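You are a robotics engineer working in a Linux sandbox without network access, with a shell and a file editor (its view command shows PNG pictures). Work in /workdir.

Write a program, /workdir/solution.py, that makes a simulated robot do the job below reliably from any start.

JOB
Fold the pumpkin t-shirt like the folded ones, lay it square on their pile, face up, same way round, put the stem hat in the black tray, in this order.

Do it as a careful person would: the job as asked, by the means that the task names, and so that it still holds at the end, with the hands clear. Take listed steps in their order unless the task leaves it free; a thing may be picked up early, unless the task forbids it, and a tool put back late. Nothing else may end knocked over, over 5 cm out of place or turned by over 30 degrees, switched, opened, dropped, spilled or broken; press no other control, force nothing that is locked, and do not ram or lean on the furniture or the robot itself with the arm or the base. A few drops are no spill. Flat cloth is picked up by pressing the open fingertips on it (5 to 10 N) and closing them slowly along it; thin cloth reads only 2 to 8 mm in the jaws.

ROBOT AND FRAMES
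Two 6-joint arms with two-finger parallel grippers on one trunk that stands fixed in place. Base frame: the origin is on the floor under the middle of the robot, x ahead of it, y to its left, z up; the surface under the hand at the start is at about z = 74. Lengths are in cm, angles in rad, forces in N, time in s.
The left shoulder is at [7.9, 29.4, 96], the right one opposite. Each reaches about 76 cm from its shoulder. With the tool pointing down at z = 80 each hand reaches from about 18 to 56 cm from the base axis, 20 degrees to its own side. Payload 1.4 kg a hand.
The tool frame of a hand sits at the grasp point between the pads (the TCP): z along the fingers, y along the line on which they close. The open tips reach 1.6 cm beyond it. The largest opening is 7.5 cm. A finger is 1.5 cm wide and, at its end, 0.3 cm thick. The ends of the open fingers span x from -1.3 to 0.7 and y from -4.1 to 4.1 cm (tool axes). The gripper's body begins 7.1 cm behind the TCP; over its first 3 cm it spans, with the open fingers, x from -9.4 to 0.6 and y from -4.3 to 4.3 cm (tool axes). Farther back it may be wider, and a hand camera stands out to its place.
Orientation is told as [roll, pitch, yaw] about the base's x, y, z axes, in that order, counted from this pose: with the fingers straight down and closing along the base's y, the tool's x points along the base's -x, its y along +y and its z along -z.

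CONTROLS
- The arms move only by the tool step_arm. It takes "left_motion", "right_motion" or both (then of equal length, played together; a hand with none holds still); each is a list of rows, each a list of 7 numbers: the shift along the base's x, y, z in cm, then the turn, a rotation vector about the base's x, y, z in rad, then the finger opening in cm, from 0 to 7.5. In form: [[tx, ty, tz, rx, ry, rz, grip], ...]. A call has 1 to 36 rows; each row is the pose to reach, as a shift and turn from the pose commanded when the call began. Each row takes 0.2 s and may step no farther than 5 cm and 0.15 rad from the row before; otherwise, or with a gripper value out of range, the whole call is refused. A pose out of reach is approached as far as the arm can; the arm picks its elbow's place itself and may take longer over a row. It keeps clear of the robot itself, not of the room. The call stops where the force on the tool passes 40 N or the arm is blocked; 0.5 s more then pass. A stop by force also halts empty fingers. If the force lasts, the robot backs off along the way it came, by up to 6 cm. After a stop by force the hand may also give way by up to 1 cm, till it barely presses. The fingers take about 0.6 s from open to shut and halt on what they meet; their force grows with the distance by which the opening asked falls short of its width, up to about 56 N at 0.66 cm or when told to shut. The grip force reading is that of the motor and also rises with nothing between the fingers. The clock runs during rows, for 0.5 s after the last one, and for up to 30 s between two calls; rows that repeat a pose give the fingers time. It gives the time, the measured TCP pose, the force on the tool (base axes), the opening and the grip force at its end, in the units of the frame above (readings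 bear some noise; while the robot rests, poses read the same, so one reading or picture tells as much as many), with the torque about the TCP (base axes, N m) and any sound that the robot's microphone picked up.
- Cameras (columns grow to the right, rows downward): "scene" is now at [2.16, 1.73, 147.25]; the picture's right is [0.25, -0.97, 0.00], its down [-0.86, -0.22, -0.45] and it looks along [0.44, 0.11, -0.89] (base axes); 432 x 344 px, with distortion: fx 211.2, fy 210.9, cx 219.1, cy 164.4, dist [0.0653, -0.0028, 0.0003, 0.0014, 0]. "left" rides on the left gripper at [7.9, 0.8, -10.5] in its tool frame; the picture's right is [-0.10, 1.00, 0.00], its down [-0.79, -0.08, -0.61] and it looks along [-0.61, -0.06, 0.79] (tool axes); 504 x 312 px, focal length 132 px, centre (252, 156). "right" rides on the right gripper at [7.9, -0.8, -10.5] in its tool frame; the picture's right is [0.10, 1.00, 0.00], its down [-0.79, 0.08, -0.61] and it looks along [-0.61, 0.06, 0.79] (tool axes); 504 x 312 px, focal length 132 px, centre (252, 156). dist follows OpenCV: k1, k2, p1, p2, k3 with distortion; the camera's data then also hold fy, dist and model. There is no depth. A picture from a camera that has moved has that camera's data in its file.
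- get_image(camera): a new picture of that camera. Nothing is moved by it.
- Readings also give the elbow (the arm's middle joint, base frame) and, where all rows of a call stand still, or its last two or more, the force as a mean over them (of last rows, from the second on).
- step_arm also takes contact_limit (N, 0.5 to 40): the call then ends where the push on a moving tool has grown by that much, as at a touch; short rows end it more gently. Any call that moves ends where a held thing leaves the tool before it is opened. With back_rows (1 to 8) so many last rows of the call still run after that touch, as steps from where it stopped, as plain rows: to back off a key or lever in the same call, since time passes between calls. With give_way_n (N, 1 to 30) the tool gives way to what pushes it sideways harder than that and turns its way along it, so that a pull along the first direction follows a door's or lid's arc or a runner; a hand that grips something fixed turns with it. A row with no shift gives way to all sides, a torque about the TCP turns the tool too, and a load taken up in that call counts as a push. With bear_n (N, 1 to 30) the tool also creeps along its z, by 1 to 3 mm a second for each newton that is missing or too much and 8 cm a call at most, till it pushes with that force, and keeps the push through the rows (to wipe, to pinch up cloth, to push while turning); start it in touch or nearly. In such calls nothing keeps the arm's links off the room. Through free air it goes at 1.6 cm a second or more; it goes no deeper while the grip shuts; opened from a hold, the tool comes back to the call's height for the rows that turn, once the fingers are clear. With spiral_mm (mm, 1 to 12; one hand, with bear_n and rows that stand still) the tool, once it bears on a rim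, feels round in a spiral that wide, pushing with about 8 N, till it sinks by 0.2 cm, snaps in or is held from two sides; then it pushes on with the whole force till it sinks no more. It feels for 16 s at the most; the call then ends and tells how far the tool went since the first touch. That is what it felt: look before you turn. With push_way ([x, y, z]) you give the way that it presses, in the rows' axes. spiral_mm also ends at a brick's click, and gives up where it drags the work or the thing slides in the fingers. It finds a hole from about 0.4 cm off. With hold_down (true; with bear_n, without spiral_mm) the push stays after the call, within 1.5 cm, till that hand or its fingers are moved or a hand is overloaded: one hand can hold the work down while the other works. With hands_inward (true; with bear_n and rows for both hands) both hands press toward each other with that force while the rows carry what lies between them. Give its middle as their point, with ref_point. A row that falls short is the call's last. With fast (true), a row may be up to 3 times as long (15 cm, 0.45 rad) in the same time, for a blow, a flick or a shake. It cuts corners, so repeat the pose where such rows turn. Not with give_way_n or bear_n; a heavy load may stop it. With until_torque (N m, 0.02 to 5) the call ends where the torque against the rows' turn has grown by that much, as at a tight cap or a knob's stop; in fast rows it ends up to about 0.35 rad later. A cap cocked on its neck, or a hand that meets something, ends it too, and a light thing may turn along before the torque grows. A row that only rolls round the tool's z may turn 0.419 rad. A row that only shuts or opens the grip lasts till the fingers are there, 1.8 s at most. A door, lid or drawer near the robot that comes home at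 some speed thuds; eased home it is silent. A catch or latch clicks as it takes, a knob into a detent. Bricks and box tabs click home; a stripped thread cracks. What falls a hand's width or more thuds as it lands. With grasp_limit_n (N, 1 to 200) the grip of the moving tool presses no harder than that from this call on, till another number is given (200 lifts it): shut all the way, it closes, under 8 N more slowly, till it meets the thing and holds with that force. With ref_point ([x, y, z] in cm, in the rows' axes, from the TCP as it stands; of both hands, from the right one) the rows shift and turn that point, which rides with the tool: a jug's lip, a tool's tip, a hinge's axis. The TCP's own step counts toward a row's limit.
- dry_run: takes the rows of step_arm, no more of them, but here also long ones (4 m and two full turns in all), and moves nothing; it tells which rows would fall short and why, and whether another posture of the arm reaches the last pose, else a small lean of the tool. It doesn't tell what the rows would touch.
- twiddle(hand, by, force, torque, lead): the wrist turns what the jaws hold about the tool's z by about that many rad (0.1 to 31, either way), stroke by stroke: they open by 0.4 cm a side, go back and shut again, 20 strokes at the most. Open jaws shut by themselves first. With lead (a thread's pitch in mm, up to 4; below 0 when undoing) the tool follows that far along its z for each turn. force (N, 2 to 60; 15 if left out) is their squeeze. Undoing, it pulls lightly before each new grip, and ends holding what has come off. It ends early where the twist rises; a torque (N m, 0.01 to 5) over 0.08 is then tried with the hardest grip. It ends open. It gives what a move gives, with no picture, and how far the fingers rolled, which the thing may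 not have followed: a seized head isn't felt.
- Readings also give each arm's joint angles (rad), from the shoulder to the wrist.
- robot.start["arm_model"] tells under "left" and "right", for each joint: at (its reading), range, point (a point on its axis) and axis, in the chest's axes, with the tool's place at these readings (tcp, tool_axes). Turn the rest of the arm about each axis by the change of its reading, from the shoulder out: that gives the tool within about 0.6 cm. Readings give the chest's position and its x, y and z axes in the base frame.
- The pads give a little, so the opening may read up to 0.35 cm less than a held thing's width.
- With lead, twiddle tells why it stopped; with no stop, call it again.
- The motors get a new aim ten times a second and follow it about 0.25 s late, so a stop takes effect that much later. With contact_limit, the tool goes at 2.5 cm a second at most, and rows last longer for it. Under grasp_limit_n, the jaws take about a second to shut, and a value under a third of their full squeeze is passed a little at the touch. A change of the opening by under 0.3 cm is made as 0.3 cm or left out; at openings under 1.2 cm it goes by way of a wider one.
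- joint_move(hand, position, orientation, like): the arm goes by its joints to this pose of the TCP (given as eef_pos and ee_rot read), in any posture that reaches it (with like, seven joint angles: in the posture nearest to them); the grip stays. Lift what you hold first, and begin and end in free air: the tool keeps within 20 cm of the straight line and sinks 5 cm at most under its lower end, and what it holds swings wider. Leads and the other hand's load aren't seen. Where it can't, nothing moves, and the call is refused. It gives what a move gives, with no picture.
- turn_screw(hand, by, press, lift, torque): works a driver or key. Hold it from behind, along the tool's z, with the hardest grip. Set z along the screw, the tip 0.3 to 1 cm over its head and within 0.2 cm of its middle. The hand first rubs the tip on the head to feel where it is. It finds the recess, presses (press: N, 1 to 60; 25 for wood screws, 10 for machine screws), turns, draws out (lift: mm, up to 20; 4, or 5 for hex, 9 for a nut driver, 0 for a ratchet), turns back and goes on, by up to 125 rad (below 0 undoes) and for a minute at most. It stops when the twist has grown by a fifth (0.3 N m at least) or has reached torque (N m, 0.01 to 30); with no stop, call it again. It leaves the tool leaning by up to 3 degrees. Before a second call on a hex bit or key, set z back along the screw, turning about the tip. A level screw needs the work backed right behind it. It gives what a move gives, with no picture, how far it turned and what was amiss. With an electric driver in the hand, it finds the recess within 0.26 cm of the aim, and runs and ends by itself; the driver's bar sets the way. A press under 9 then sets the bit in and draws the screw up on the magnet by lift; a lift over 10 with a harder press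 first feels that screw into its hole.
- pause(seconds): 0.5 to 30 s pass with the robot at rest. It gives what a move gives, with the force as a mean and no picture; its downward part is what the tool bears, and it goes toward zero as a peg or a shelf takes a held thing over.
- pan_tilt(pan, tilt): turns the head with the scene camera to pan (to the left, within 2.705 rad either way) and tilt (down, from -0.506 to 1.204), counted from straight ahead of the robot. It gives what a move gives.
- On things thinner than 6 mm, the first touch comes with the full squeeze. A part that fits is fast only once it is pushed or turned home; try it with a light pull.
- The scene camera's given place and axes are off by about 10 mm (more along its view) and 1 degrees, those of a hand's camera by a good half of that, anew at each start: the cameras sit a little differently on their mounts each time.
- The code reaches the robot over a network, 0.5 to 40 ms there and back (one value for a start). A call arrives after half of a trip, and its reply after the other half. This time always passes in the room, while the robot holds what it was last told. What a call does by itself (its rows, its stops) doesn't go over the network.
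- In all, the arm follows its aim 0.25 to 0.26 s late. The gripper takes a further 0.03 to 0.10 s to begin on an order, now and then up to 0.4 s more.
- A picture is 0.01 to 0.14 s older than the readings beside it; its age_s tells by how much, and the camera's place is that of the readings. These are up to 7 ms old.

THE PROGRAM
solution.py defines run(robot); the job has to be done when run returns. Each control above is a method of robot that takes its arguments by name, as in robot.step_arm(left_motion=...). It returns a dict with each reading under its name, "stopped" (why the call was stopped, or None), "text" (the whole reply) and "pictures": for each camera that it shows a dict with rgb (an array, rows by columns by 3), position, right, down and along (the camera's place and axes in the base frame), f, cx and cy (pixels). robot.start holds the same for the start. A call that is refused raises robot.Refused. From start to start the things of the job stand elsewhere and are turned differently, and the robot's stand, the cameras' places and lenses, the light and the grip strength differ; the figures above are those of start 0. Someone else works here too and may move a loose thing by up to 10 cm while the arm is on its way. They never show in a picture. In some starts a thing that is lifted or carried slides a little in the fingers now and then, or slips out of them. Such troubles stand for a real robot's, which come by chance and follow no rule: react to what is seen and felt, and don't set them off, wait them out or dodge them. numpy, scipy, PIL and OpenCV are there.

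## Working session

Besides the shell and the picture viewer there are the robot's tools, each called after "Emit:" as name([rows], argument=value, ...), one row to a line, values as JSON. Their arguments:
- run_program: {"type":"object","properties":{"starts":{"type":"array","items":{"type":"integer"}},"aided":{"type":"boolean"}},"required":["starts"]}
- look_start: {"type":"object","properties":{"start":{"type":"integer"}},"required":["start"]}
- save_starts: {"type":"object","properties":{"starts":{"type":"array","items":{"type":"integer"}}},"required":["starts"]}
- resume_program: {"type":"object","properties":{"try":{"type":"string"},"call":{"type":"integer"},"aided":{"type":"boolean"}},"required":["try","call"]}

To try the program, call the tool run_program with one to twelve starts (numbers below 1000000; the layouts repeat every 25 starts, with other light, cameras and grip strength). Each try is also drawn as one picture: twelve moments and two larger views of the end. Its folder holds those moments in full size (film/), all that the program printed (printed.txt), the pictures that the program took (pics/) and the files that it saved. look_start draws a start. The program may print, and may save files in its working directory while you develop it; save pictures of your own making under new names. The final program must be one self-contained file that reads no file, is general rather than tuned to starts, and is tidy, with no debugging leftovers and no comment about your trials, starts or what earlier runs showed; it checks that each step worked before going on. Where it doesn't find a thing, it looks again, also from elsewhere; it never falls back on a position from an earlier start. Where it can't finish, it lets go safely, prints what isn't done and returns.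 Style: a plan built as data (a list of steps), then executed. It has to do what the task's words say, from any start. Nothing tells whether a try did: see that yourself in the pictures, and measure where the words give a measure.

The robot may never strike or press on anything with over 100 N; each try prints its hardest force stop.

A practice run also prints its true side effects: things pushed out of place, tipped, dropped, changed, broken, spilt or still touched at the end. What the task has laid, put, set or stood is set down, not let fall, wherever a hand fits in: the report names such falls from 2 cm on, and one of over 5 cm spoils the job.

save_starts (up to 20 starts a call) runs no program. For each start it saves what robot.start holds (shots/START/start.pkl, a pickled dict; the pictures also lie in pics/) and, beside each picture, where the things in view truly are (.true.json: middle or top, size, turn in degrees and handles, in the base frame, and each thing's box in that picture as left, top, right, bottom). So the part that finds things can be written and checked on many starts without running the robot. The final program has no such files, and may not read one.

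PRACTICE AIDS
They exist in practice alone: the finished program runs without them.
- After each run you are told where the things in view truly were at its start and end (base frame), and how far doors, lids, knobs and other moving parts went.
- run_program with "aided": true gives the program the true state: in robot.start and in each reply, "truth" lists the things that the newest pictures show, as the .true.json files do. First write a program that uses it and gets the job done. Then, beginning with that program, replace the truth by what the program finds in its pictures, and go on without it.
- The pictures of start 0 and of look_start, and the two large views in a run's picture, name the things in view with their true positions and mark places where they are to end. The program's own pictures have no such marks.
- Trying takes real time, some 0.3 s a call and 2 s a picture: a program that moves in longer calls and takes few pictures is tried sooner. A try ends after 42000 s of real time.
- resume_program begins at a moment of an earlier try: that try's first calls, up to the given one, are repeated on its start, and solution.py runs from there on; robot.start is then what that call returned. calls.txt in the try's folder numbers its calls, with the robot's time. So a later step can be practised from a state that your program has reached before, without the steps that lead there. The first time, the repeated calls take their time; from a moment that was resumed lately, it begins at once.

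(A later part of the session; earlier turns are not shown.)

```bash
cd /workdir/dev; ls; cat var.py; cat mk.sh; wc -l p1.py p2.py debug.py
```

```text
a1.py
a10.py
a11.py
a2.py
a3.py
a4.py
a5.py
a6.py
a6b.py
a7.py
a8.py
a9.py
cal.py
debug.py
e1.py
e10.py
e11.py
e12.py
e2.py
e3.py
e4.py
e5.py
e6.py
e7.py
e8.py
e9.py
fake.py
fin.py
grid.py
k2.py
kin.py
last.py
lg.sh
lib0.py
lib1.py
lib2.py
lib3.py
lib4.py
log.txt
mk.sh
mv.py
old_p1_20.py
old_p1_21.py
old_p1_24.py
old_p2_20.py
old_p2_21.py
old_p2_24.py
p1.py
p2.py
pr.py
sv.py
t.py
t1.py
t2.py
t3.py
t4.py
t5.py
t6.py
tv.py
var.py
view.py
z.py
D.resume = (24, 11, 10); D.stop = 11
#!/bin/bash
cd /workdir/dev
if [ "$1" = final ]; then cat p1.py p2.py > ../solution.py; else cat p1.py p2.py debug.py var.py > ../solution.py; fi
python3 -c "import ast;ast.parse(open('/workdir/solution.py').read())"; wc -l ../solution.py
  613 p1.py
  636 p2.py
   99 debug.py
 1348 total
```

```bash
cd /workdir/dev; cat p2.py | head -480
```

```text
# ---------------------------------------------------------------- handling cloth

@dataclass
class Pinch:
    """Where and how a hand is to pinch up the edge of a cloth."""
    edge: np.ndarray        # a point of the edge
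    inward: np.ndarray      # the way from there into the cloth
    axes: np.ndarray
    outline: np.ndarray     # to know the cloth by in the hand's pictures
    depth: float            # how far inside the edge the inner finger lands
    margin: float = 1.4     # how far outside it the outer finger lands
    thickness: float = 0.3
    leader: str = None      # the hand that judges the sideways place from above, if there are two
    push_back: float = None  # where layers lie stacked: how far to take back one that is in the way
    floor: float = TABLE    # the table's height there, as the hand reads it
    shift: np.ndarray = field(default_factory=lambda: np.zeros(3))  # as the hand's camera finds it

    def pose(self, above, opening=None):
        middle = self.edge + self.shift + self.inward * (self.depth - self.margin) / 2
        return Pose(at_height(middle, self.floor + self.thickness + above), self.axes,
                    opening or self.depth + self.margin)

    def sight(self, picture, **window):
        shift, fit = match(picture, self.outline + self.shift, self.edge + self.shift,
                           (self.floor, self.floor + self.thickness), **window)
        if fit < 0.5:
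            raise Trouble("the cloth is not where it was seen")
        return shift

    def left_behind(self, picture):
        spot = self.edge + self.shift + 0.7 * self.inward
        return TopView(picture, self.floor + 0.2, spot, 0.8, 0.1).orange().mean() > 0.5

    def closing(self, start):
        """Rows that sweep the outer finger in while the inner one stays where it is."""
        openings = start.grip * np.clip(np.arange(4, -4, -1) / 5, 0, 1)
        return [start] + [Pose(start.tip + self.inward * (start.grip - opening + 0.3 * (opening == 0)) / 2,
                               start.axes, opening) for opening in openings]


def sight_from_above(job, pinches, **window):
    shifts = {hand: pinch.sight(job.eyes.from_hand(hand), **window) for hand, pinch in pinches.items()}
    for hand, pinch in pinches.items():
        led = shifts.get(pinch.leader or hand, np.zeros(3))
        pinch.shift = pinch.shift + led + pinch.inward * ((shifts[hand] - led) @ pinch.inward)


def land_on_edges(job, pinches, force):
    """Set the open fingers down astride the edges, and again where the cameras show them off."""
    arms = job.arms
    arms.settle({hand: [pinch.pose(3, 5.5)] for hand, pinch in pinches.items()}, step=4)
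    sight_from_above(job, pinches)
    arms.settle({hand: [pinch.pose(2.5), pinch.pose(1.1)] for hand, pinch in pinches.items()})
    off = list(pinches)
    for tries_left in (2, 1, 0):
        arms.press(off, force)
        for hand in off:
            pinch = pinches[hand]
            pinch.floor = arms.pose(hand).finger_tips()[:, 2].min()
            pinch.shift = pinch.shift + pinch.sight(job.eyes.from_hand(hand))
        aims = arms.apart({hand: pinch.pose(0).tip + arms.lag(hand) for hand, pinch in pinches.items()})
        misses = {}
        for hand, aim in aims.items():
            short, aside = Frame(arms.aim[hand].tip, heading(pinches[hand].inward)).local(aim)
            if not (-0.6 < short < 0.35 and abs(aside) < 0.4 * len(pinches) + 0.3):
                misses[hand] = (aim - arms.aim[hand].tip) * LEVEL
        if not (misses and tries_left):
            return
        clear = {hand: (SAG - arms.lag(hand)[2] + 1.5) * UP for hand in misses}
        arms.nudge({hand: [clear[hand], clear[hand] + miss, clear[hand] + miss - 0.7 * UP]
                    for hand, miss in misses.items()})
        off = list(misses)


def missed_layers(job, pinches):
    """Raise the pinched edges for a look under them. Gives the hands that left the lowest layer lying."""
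    raised = {hand: 1.7 * UP + 1.5 * pinch.inward for hand, pinch in pinches.items()}
    job.arms.nudge({hand: [shift] * 2 for hand, shift in raised.items()})
    missed = [hand for hand, pinch in pinches.items() if pinch.left_behind(job.eyes.from_hand(hand))]
    job.arms.nudge({hand: [(hand in missed) * pinch.push_back * pinch.inward - raised[hand]]
                    for hand, pinch in pinches.items()})
    return missed


def pinch_up(job, pinches, force):
    """Pinch up edges of the cloth. Gives the pose in which each hand shut."""
    arms, shut = job.arms, {}
    for hand, pinch in pinches.items():
        pinch.floor = table_reading(hand, pinch.edge)
    arms.come({hand: pinch.pose(8, 5.5) for hand, pinch in pinches.items()})
    sight_from_above(job, pinches, size=7, search=5.5)
    for _ in range(4):
        land_on_edges(job, pinches, force)
        arms.bear({hand: pinch.closing(arms.aim[hand]) for hand, pinch in pinches.items()}, force)
        shut.update({hand: arms.pose(hand) for hand in pinches})
        arms.lift({hand: UP + 0.3 * pinch.inward for hand, pinch in pinches.items()})
        stacked = {hand: pinch for hand, pinch in pinches.items()
                   if arms.holds(hand) and pinch.push_back is not None}
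        missed = missed_layers(job, stacked) if stacked else []
        pinches = {hand: pinch for hand, pinch in pinches.items() if hand in missed or not arms.holds(hand)}
        if not pinches:
            return shut
        arms.move({hand: [Pose(grip=5.5)] * 3 for hand in pinches})
        for pinch in pinches.values():
            pinch.depth += 0.2
            pinch.axes = leaned(pinch.axes, -pinch.inward, 3)
    raise Trouble("the fingers do not get hold of the cloth")


def release(arms, hands, onward, stroke=2.0):
    """Open a little while moving on, so that the edge falls flat, and draw the fingers out."""
    way = [(0.3, 0, 1.5), (0.8, 0, 2.5), (stroke, 0.5, 2.5), (stroke, 2, 2.5)]
    paths = {hand: [Pose(arms.aim[hand].tip + on * onward + up * UP, grip=grip) for on, up, grip in way]
             for hand in hands}
    for hand, path in paths.items():
        path.append(Pose(path[-1].tip - 4 * arms.aim[hand].axes[:, 2]))
    arms.move(paths, step=1.5)


def check_hold(arms, hands):
    if not all(arms.holds(hand) for hand in hands):
        raise Trouble("the cloth slipped out of the fingers")


def swing(arms, hand, end, axes, height, bow=np.zeros((5, 3))):
    """Carry a pinched edge over in an arc, bowed sideways by the given offsets."""
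    start, way = arms.pose(hand), []
    for share in np.linspace(0, 1, 15)[1:]:
        tip = (start.tip + (end - start.tip) * (1 - np.cos(np.pi * share)) / 2
               + UP * (height * np.sin(np.pi * share) + arms.lag(hand)[2])
               + [np.interp(share, (0, 0.3, 0.55, 0.8, 1), offsets) for offsets in bow.T])
        way.append(Pose(tip, blend(arms.aim[hand].axes, axes, min(1, 2 * share))))
    arms.move({hand: way + way[-1:]}, step=2.6, turn=0.13)
    check_hold(arms, [hand])


class Pair:
    """Both hands side by side, each at its own distance from the axis of a frame on the table.

    The arms read a place differently, so each has its own copy of the frame. The arm nearer to its
    shoulder is the stiffer and truer one: it leads sideways, and the other keeps a held edge taut.
    """

    def __init__(self, job, frames, aside, gap):
        self.arms, self.eyes = job.arms, job.eyes
        self.frames, self.aside, self.gap = frames, aside, gap

    @property
    def leader(self):
        return nearer_hand(self.frames["left"].origin)

    @property
    def frame(self):
        return self.frames[self.leader]

    def shift(self, by):
        self.frames = {hand: frame.shifted(by) for hand, frame in self.frames.items()}

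    def carry(self, way, step=2.5):
        """Go along a way of (u, height, pitch)."""
        paths, across = {hand: [] for hand in SIDES}, self.frame.v
        for u, z, pitch in way:
            tips = {hand: self.frames[hand].at(u, self.aside[hand], z) + self.arms.lag(hand) for hand in SIDES}
            for hand, side in SIDES.items():
                tip = tips[hand] + (table_reading(hand, tips[hand]) - TABLE) * UP
                if hand != self.leader:
                    tip = tip + across * ((tips[self.leader] - tip) @ across + side * self.gap)
                paths[hand].append(Pose(tip, paired(hand, tip, self.frame.deg, pitch)))
        self.arms.move(paths, step=step, turn=0.13)

    def sight(self, outline, corner, thickness, **window):
        """Move the frames to where the hand cameras find an outline, each by the corner on its side."""
        shifts = {}
        for hand, side in SIDES.items():
            frame = self.frames[hand]
            spot = frame.at(corner[0], side * corner[1])
            floor = table_reading(hand, spot)
            shift, fit = match(self.eyes.from_hand(hand), frame.polygon(outline), spot,
                               (floor, floor + thickness), **window)
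            if fit > 0.5:
                shifts[hand] = shift
        for hand in SIDES:
            shift = shifts.get(hand, next(iter(shifts.values()), np.zeros(3)))
            self.frames[hand] = self.frames[hand].shifted(shift)

    def let_fall(self, stroke):
        release(self.arms, SIDES, self.frame.u, stroke)
        self.arms.nudge({hand: [6 * side * self.frame.v + 3 * UP - 3 * self.frame.u]
                         for hand, side in SIDES.items()})


def take_edge(job, frame, outline, spot, force, tilt, **settings):
    """Pinch up an edge that runs across a frame, at a spot (u, v) and at its mirror image."""
    leader = nearer_hand(frame.origin)
    edges = {hand: frame.at(spot[0], side * spot[1]) for hand, side in SIDES.items()}
    pinches = {hand: Pinch(edge, frame.u, paired(hand, edge, frame.deg, -tilt), frame.polygon(outline),
                           leader=leader, **settings) for hand, edge in edges.items()}
    for hand, side in SIDES.items():
        if hand != leader:
            pinches[hand].shift = -side * SPREAD * frame.v
    shut = pinch_up(job, pinches, force)
    frames = {hand: frame.shifted(pinch.shift) for hand, pinch in pinches.items()}
    aside = {hand: frames[hand].local(shut[hand].tip)[1] for hand in SIDES}
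    return Pair(job, frames, aside, distance(shut["left"].tip, shut["right"].tip) + STRETCH)


def about_outer_finger(pose, inward, axes, opening, shift=0.0):
    """A pose turned and opened while the outer finger only moves by a shift."""
    def to_inner_finger(axes, opening):
        return axes[:, 1] * np.sign(axes[:, 1] @ inward) * opening / 2

    return Pose(pose.tip - to_inner_finger(pose.axes, pose.grip) + to_inner_finger(axes, opening) + shift,
                axes, opening)


def widen_grip(arms, frame, opening):
    """With the outer fingers left under the held edge, reach over the layers behind it and shut again."""
    def tilted(hand, tilt):
        return paired(hand, arms.aim[hand].tip, frame.deg, -tilt)

    def reach_over(tilt, openings, shift=0.0):
        arms.move({hand: [about_outer_finger(arms.aim[hand], frame.u, tilted(hand, tilt), each, shift)
                          for each in openings] for hand in SIDES}, turn=0.1)

    reach_over(34, [0, 0], 0.6 * frame.u)
    reach_over(34, opening * vec(0.33, 0.66, 1, 1))
    reach_over(16, [opening], -0.3 * UP)
    arms.press(SIDES, 6)
    arms.bear({hand: [Pose(aim.tip, tilted(hand, 16 + 9 * share), opening * (1 - share))
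                      for share in np.clip(np.arange(10) / 6, 0, 1)] for hand, aim in arms.aim.items()}, 6)
    arms.lift({hand: 1.2 * UP + 0.3 * frame.u for hand in SIDES})


def drag(arms, hand, start, way, force):
    """Press the open fingers on the cloth and take it along a way of (shift, tool axes)."""
    arms.come({hand: start.raised(6)})
    arms.settle({hand: [start.raised(1.4)]})
    arms.press([hand], force)
    here = arms.aim[hand].tip
    arms.move({hand: [Pose(here + shift, axes) for shift, axes in way + way[-1:]]},
              step=0.8, turn=0.13, bear_n=force, push_way=[0, 0, -1])
    arms.lift({hand: 3 * UP})
    arms.nudge({hand: [UP - 4 * arms.aim[hand].axes[:, 2]]})


def crosswise(hand, tip, yaw):
    """Tool axes that close across a heading, leaning back to reach, or forward to clear the plate."""
    forward = (PLATE_EDGE + 10.5 - tip[0]) * 4.5
    if forward > 0:
        return leaned(upright(yaw), direction(yaw), min(forward, 33))
    return least_lean(hand, tip, yaw, -direction(yaw))


# ---------------------------------------------------------------- the steps

HALF_WIDTH = 9.0                            # of the folded shirt
SLEEVE_GRIP, SLEEVE_ARC = (29.6, 22.5), 7.6
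SLEEVE_BOW = (0, -3, -2, 2, 1.5)            # toward the hem first, so that its corner goes over too
SLEEVE_TRAVEL = {("left", 1): (-0.3, 21.7), ("left", -1): (-0.5, 22.0), ("right", -1): (-2.1, 20.5)}
SPREAD = 1.5                                # how much farther apart hands side by side are than they read
STRETCH = 3.0                               # how much farther apart they aim than they hold an edge
HEM_CLEAR = 25.3                            # the least x at which hands side by side can work
HEM_APEX, HEM_SHORT, HEM_DROP = (20.5, 19.5), 5.7, 2.4
SHOULDER_GRIP, SHOULDER_TILT = (0.3, 5.8), 11
LAY_START, LAY_END, LAY_DROP = -11.0, 4.9, 6.5


class Job:
    """The robot, and what its scene camera has shown so far."""

    def __init__(self, robot):
        self.arms = Arms(robot)
        self.eyes = Eyes(robot, self.arms)
        self.bias = np.zeros(3)     # from where the scene camera sees a thing to where the hands find it
        self.shirt = None           # frame of the shirt, at the middle of its hem
        self.cloth = None           # the patch that it covers
        self.turned = False
        self.pile = None            # the patch of the pile
        self.pile_frames = None     # where each hand finds the pile
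        self.pair = None            # the hands, while they hold the folded shirt
        self.laid = None            # frame of the shirt on the pile
        self.nudges = 0             # how often it has been moved there
        self.tray = self.hat = None

    def see_shirt(self):
        """Find the shirt again, whichever of its sides are folded in by now."""
        def finder(picture):
            patch = nearest(cloth_patches(picture, 0.5), self.shirt.at(20, 0))
            if patch is None or patch.area < 450:
                return None
            frame, share = max((fit_outline(picture, patch, shirt_outline(folded), self.shirt)
                                for folded in ((), (1,), (1, -1))), key=lambda fit: fit[1])
            return (frame, patch) if share > 0.4 else None

        self.shirt, self.cloth = self.eyes.find("shirt", finder)

    def see_packet(self):
        def finder(picture):
            patches = [patch for patch in cloth_patches(picture, 1.3)
                       if distance(patch.centre, self.pile.centre) > 12]
            patch = nearest(patches, self.cloth.centre)
            return patch and patch.boxed(0)

        self.cloth = self.eyes.find("shirt", finder)

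    def outermost(self, side, first=-5, last=45):
        """The point (u, v) of the shirt's edge that lies farthest to one side, in a stretch of u."""
        u, v = self.shirt.local(self.cloth.outline)
        index = np.argmax(np.where((first < u) & (u < last), side * v, -99))
        return u[index], v[index]


def survey(job):
    job.shirt, job.cloth = job.eyes.find("shirt", find_spread_shirt)
    job.pile = job.eyes.find("pile", lambda picture: find_pile(picture, job.cloth.centre))


def calibrate(job):
    """Over the bright shirt the dark finger tips show where each hand's camera sits."""
    spots = {hand: job.shirt.at(11, 9 * side, 7) for hand, side in SIDES.items()}
    job.arms.come({hand: Pose(tip, least_lean(hand, tip, 0), 5.5) for hand, tip in spots.items()})
    for hand in SIDES:
        error = mount_error(job.eyes.picture(hand), job.arms.pose(hand))
        if error is not None:
            job.eyes.mount[hand] = error


def side_is_in(job, side):
    job.see_shirt()
    return side * job.outermost(side, first=14)[1] < HALF_WIDTH + 4.5


def fold_side(job, side):
    """Take the sleeve by its tip over to the middle; the whole side follows it."""
    if side * job.outermost(side)[1] < SLEEVE_TIP[1] - 3:
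        return tuck(job, side, job.outermost(side, first=14))
    (u, v), shirt = SLEEVE_GRIP, job.shirt.shifted(job.bias)
    edge, middle = shirt.at(u, side * v), shirt.at(u, 0)
    hand = "right" if side < 0 and reach("right", middle) < min(reach("left", edge) + 6, 65.5) else "left"
    pinch = Pinch(edge, -side * shirt.v, crosswise(hand, edge, shirt.deg), shirt.polygon(shirt_outline()), 2.3)
    shut = pinch_up(job, {hand: pinch}, 5)[hand]
    if side > 0:
        job.bias = job.bias + pinch.shift
    onward, across = SLEEVE_TRAVEL[hand, side]
    end = shut.tip + onward * shirt.u + across * pinch.inward
    end[2] = table_reading(hand, end) + 2.8
    axes = least_lean(hand, end + max(SLEEVE_BOW) * shirt.u, shirt.deg, spare=2.5)
    swing(job.arms, hand, end, axes, SLEEVE_ARC, np.outer(SLEEVE_BOW, shirt.u))
    release(job.arms, [hand], pinch.inward)


def hem_is_clear(job):
    return (job.shirt.origin + job.bias)[0] > HEM_CLEAR - 1.2


def pull_out(job):
    shirt = job.shirt.shifted(job.bias)
    spot, shift = shirt.at(35.3, 0, 0.6), shirt.u * (HEM_CLEAR + 0.5 - shirt.origin[0])
    axes = crosswise("left", spot + shift, shirt.deg)
    drag(job.arms, "left", Pose(spot, axes, 4.5), [(shift, axes)], 6)
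    job.shirt = job.shirt.shifted(shift)
    job.see_shirt()


def stray_corners(job):
    """The hem's corners that stand out beyond the straight line of their side's fold."""
    strays = []
    for side in (1, -1):
        line = np.polyfit(*np.array([job.outermost(side, u - 1, u + 1) for u in range(17, 35, 2)]).T, 1)
        u, v = job.outermost(side, last=12)
        if side * (v - np.polyval(line, u)) > 2.2 or side * v > HALF_WIDTH + 3:
            strays.append((side, (u, v)))
    return strays


def tuck(job, side, point):
    """Turn in a point that sticks out on one side."""
    shirt, (u, v) = job.shirt.shifted(job.bias), point
    edge, across = shirt.at(max(u, 1.5), v), -side * shirt.v
    hand = nearer_hand(shirt.at(u, v / 2))
    pinch = Pinch(edge, across, crosswise(hand, edge, shirt.deg), job.cloth.outline + job.bias, 2.3)
    shut = pinch_up(job, {hand: pinch}, 5)[hand]
    if u < 12:
        end, height = shirt.at(1.5, side * 5.3) + pinch.shift, 5
    else:
        excess = side * v - HALF_WIDTH
        end, height = shut.tip + (2 * excess - 4.5) * across, 0.6 * excess
    end[2] = table_reading(hand, end) + 2
    swing(job.arms, hand, end, crosswise(hand, end, shirt.deg), height)
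    release(job.arms, [hand], across)


def tuck_corner(job):
    tuck(job, *stray_corners(job)[0])
    job.see_shirt()


def fold_across(job):
    """Lift the hem till the shirt slides within reach, then lay it just short of the collar."""
    shirt = job.shirt.shifted(job.bias)
    left, right = (job.outermost(side, last=3)[1] for side in (1, -1))
    hem, half = shirt.shifted(shirt.v * (left + right) / 2), (left - right) / 2 + 0.2
    pair = take_edge(job, hem, [(0, half), (20, half), (20, -half), (0, -half)], (0, half - 2.4), 6,
                     tilt=9, depth=2.4, thickness=0.7, push_back=0)
    job.bias = job.bias + pair.frame.origin - hem.origin
    pair.shift(shirt.origin - hem.origin)
    back = HEM_APEX[0] - pair.frame.origin[0]
    pair.carry([(2.5, 6, 0), (1.5, 11, -5), (back, HEM_APEX[1], -10)])
    check_hold(job.arms, SIDES)
    pair.shift(pair.frame.u * (back + 44.5 - HEM_APEX[1] - NAPE[0]))
    end = NAPE[0] - HEM_SHORT
    for stop, search in (((end - 10, 13, -5), 5.0), ((end - 3.5, 5.2, 0), 3.0)):
        pair.carry([stop])
        pair.sight(shirt_outline((1, -1)), (38.5, 7.5), 0.6, size=search + 1, search=search)
    pair.carry([(end - 1.5, HEM_DROP + 0.8, 0)] + [(end, HEM_DROP, 0)] * 2, 2)
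    pair.let_fall(2)


def is_packet(job):
    job.see_packet()
    return job.cloth.length < 26


def is_turned(job):
    return job.turned and abs(job.cloth.frame.deg) < 9


def turn_packet(job):
    """Turn the packet on the table till its open end faces the robot."""
    packet = job.cloth.frame.shifted(job.bias)
    by = -1.15 * packet.deg if job.turned else -190 - packet.deg
    yaw = heading(packet.origin - SHOULDER["left"]) - by / 2
    shift = vec(41, job.pile.centre[1] + job.bias[1] + 31.5, TABLE) - packet.origin
    drag(job.arms, "left", Pose(packet.at(0, 0, 2), upright(yaw), 7.4),
         [(shift * share, upright(yaw + by * share)) for share in (0.25, 0.5, 0.75, 1)], 10)
    job.turned = True
    job.arms.move({"left": [Pose(job.arms.aim["left"].tip + 3 * UP, upright(yaw + by / 2))]})
    job.see_packet()


def measure_pile(job):
    """Find the pile's far corners with the hands where they will end up laying the shirt."""
    job.pile = job.eyes.find("pile", lambda picture: find_pile(picture, job.pile.centre))
    frame = job.pile.frame.shifted(job.bias + job.pile.frame.u)
    pair = Pair(job, dict.fromkeys(SIDES, frame), {hand: 6.5 * side for hand, side in SIDES.items()}, 12)
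    spots = {hand: frame.at(2, 8 * side, 12) for hand, side in SIDES.items()}
    job.arms.come({hand: Pose(tip, paired(hand, tip, frame.deg), 4) for hand, tip in spots.items()})
    for _ in range(2):
        pair.carry([(4.5, LAY_DROP + 0.7, 8)], 4)
        pair.sight(PILE_OUTLINE, (8.5, 7.5), PILE_HEIGHT - 0.5)
    job.pile_frames = pair.frames
    job.arms.rise(SIDES, 88)


def take_packet(job):
    """Pinch up the shoulders, which stick out from under the hem, then take the hem into the grip."""
    packet, length = job.cloth.frame.shifted(job.bias), job.cloth.length
    outline = [(NECK_POINT[0] - u, v) for u, v in shirt_outline((1, -1))]
    job.pair = take_edge(job, packet.shifted(-packet.u * (length / 2 + 0.5)), outline, SHOULDER_GRIP, 5,
                         tilt=SHOULDER_TILT, depth=2.6, margin=1.3, push_back=1.5)
    widen_grip(job.arms, packet, np.clip(4.2 + 1.3 * (length - 21), 3.8, 5.6))
    job.pair.carry([(7, 5, 0)])
    check_hold(job.arms, SIDES)


def lay_on_pile(job):
    """Let the packet hang from its open end, and lay it over away from the robot."""
    pair = job.pair
    pair.carry([(8.5, 11, 0), (10, 16, 0), (12, 20, -5), (12, 23, -10)])
    pair.frames = dict(job.pile_frames)
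    start = max(LAY_START, PLATE_EDGE + 2.3 - pair.frame.origin[0])
    pair.carry([(start + 5, 23, -10), (start, 21.5, -10)])
    check_hold(job.arms, SIDES)
    pair.carry([(start + share * (LAY_END - start), z, pitch) for share, z, pitch in
                ((0, 20.5, -10), (0.1, 18.2, -5), (0.42, 14.3, 0), (0.75, 10, 5))], 2)
    pair.carry([(LAY_END - 0.8, LAY_DROP + 0.8, 8)] + [(LAY_END, LAY_DROP, 8)] * 2, 2)
    pair.let_fall(5)
```

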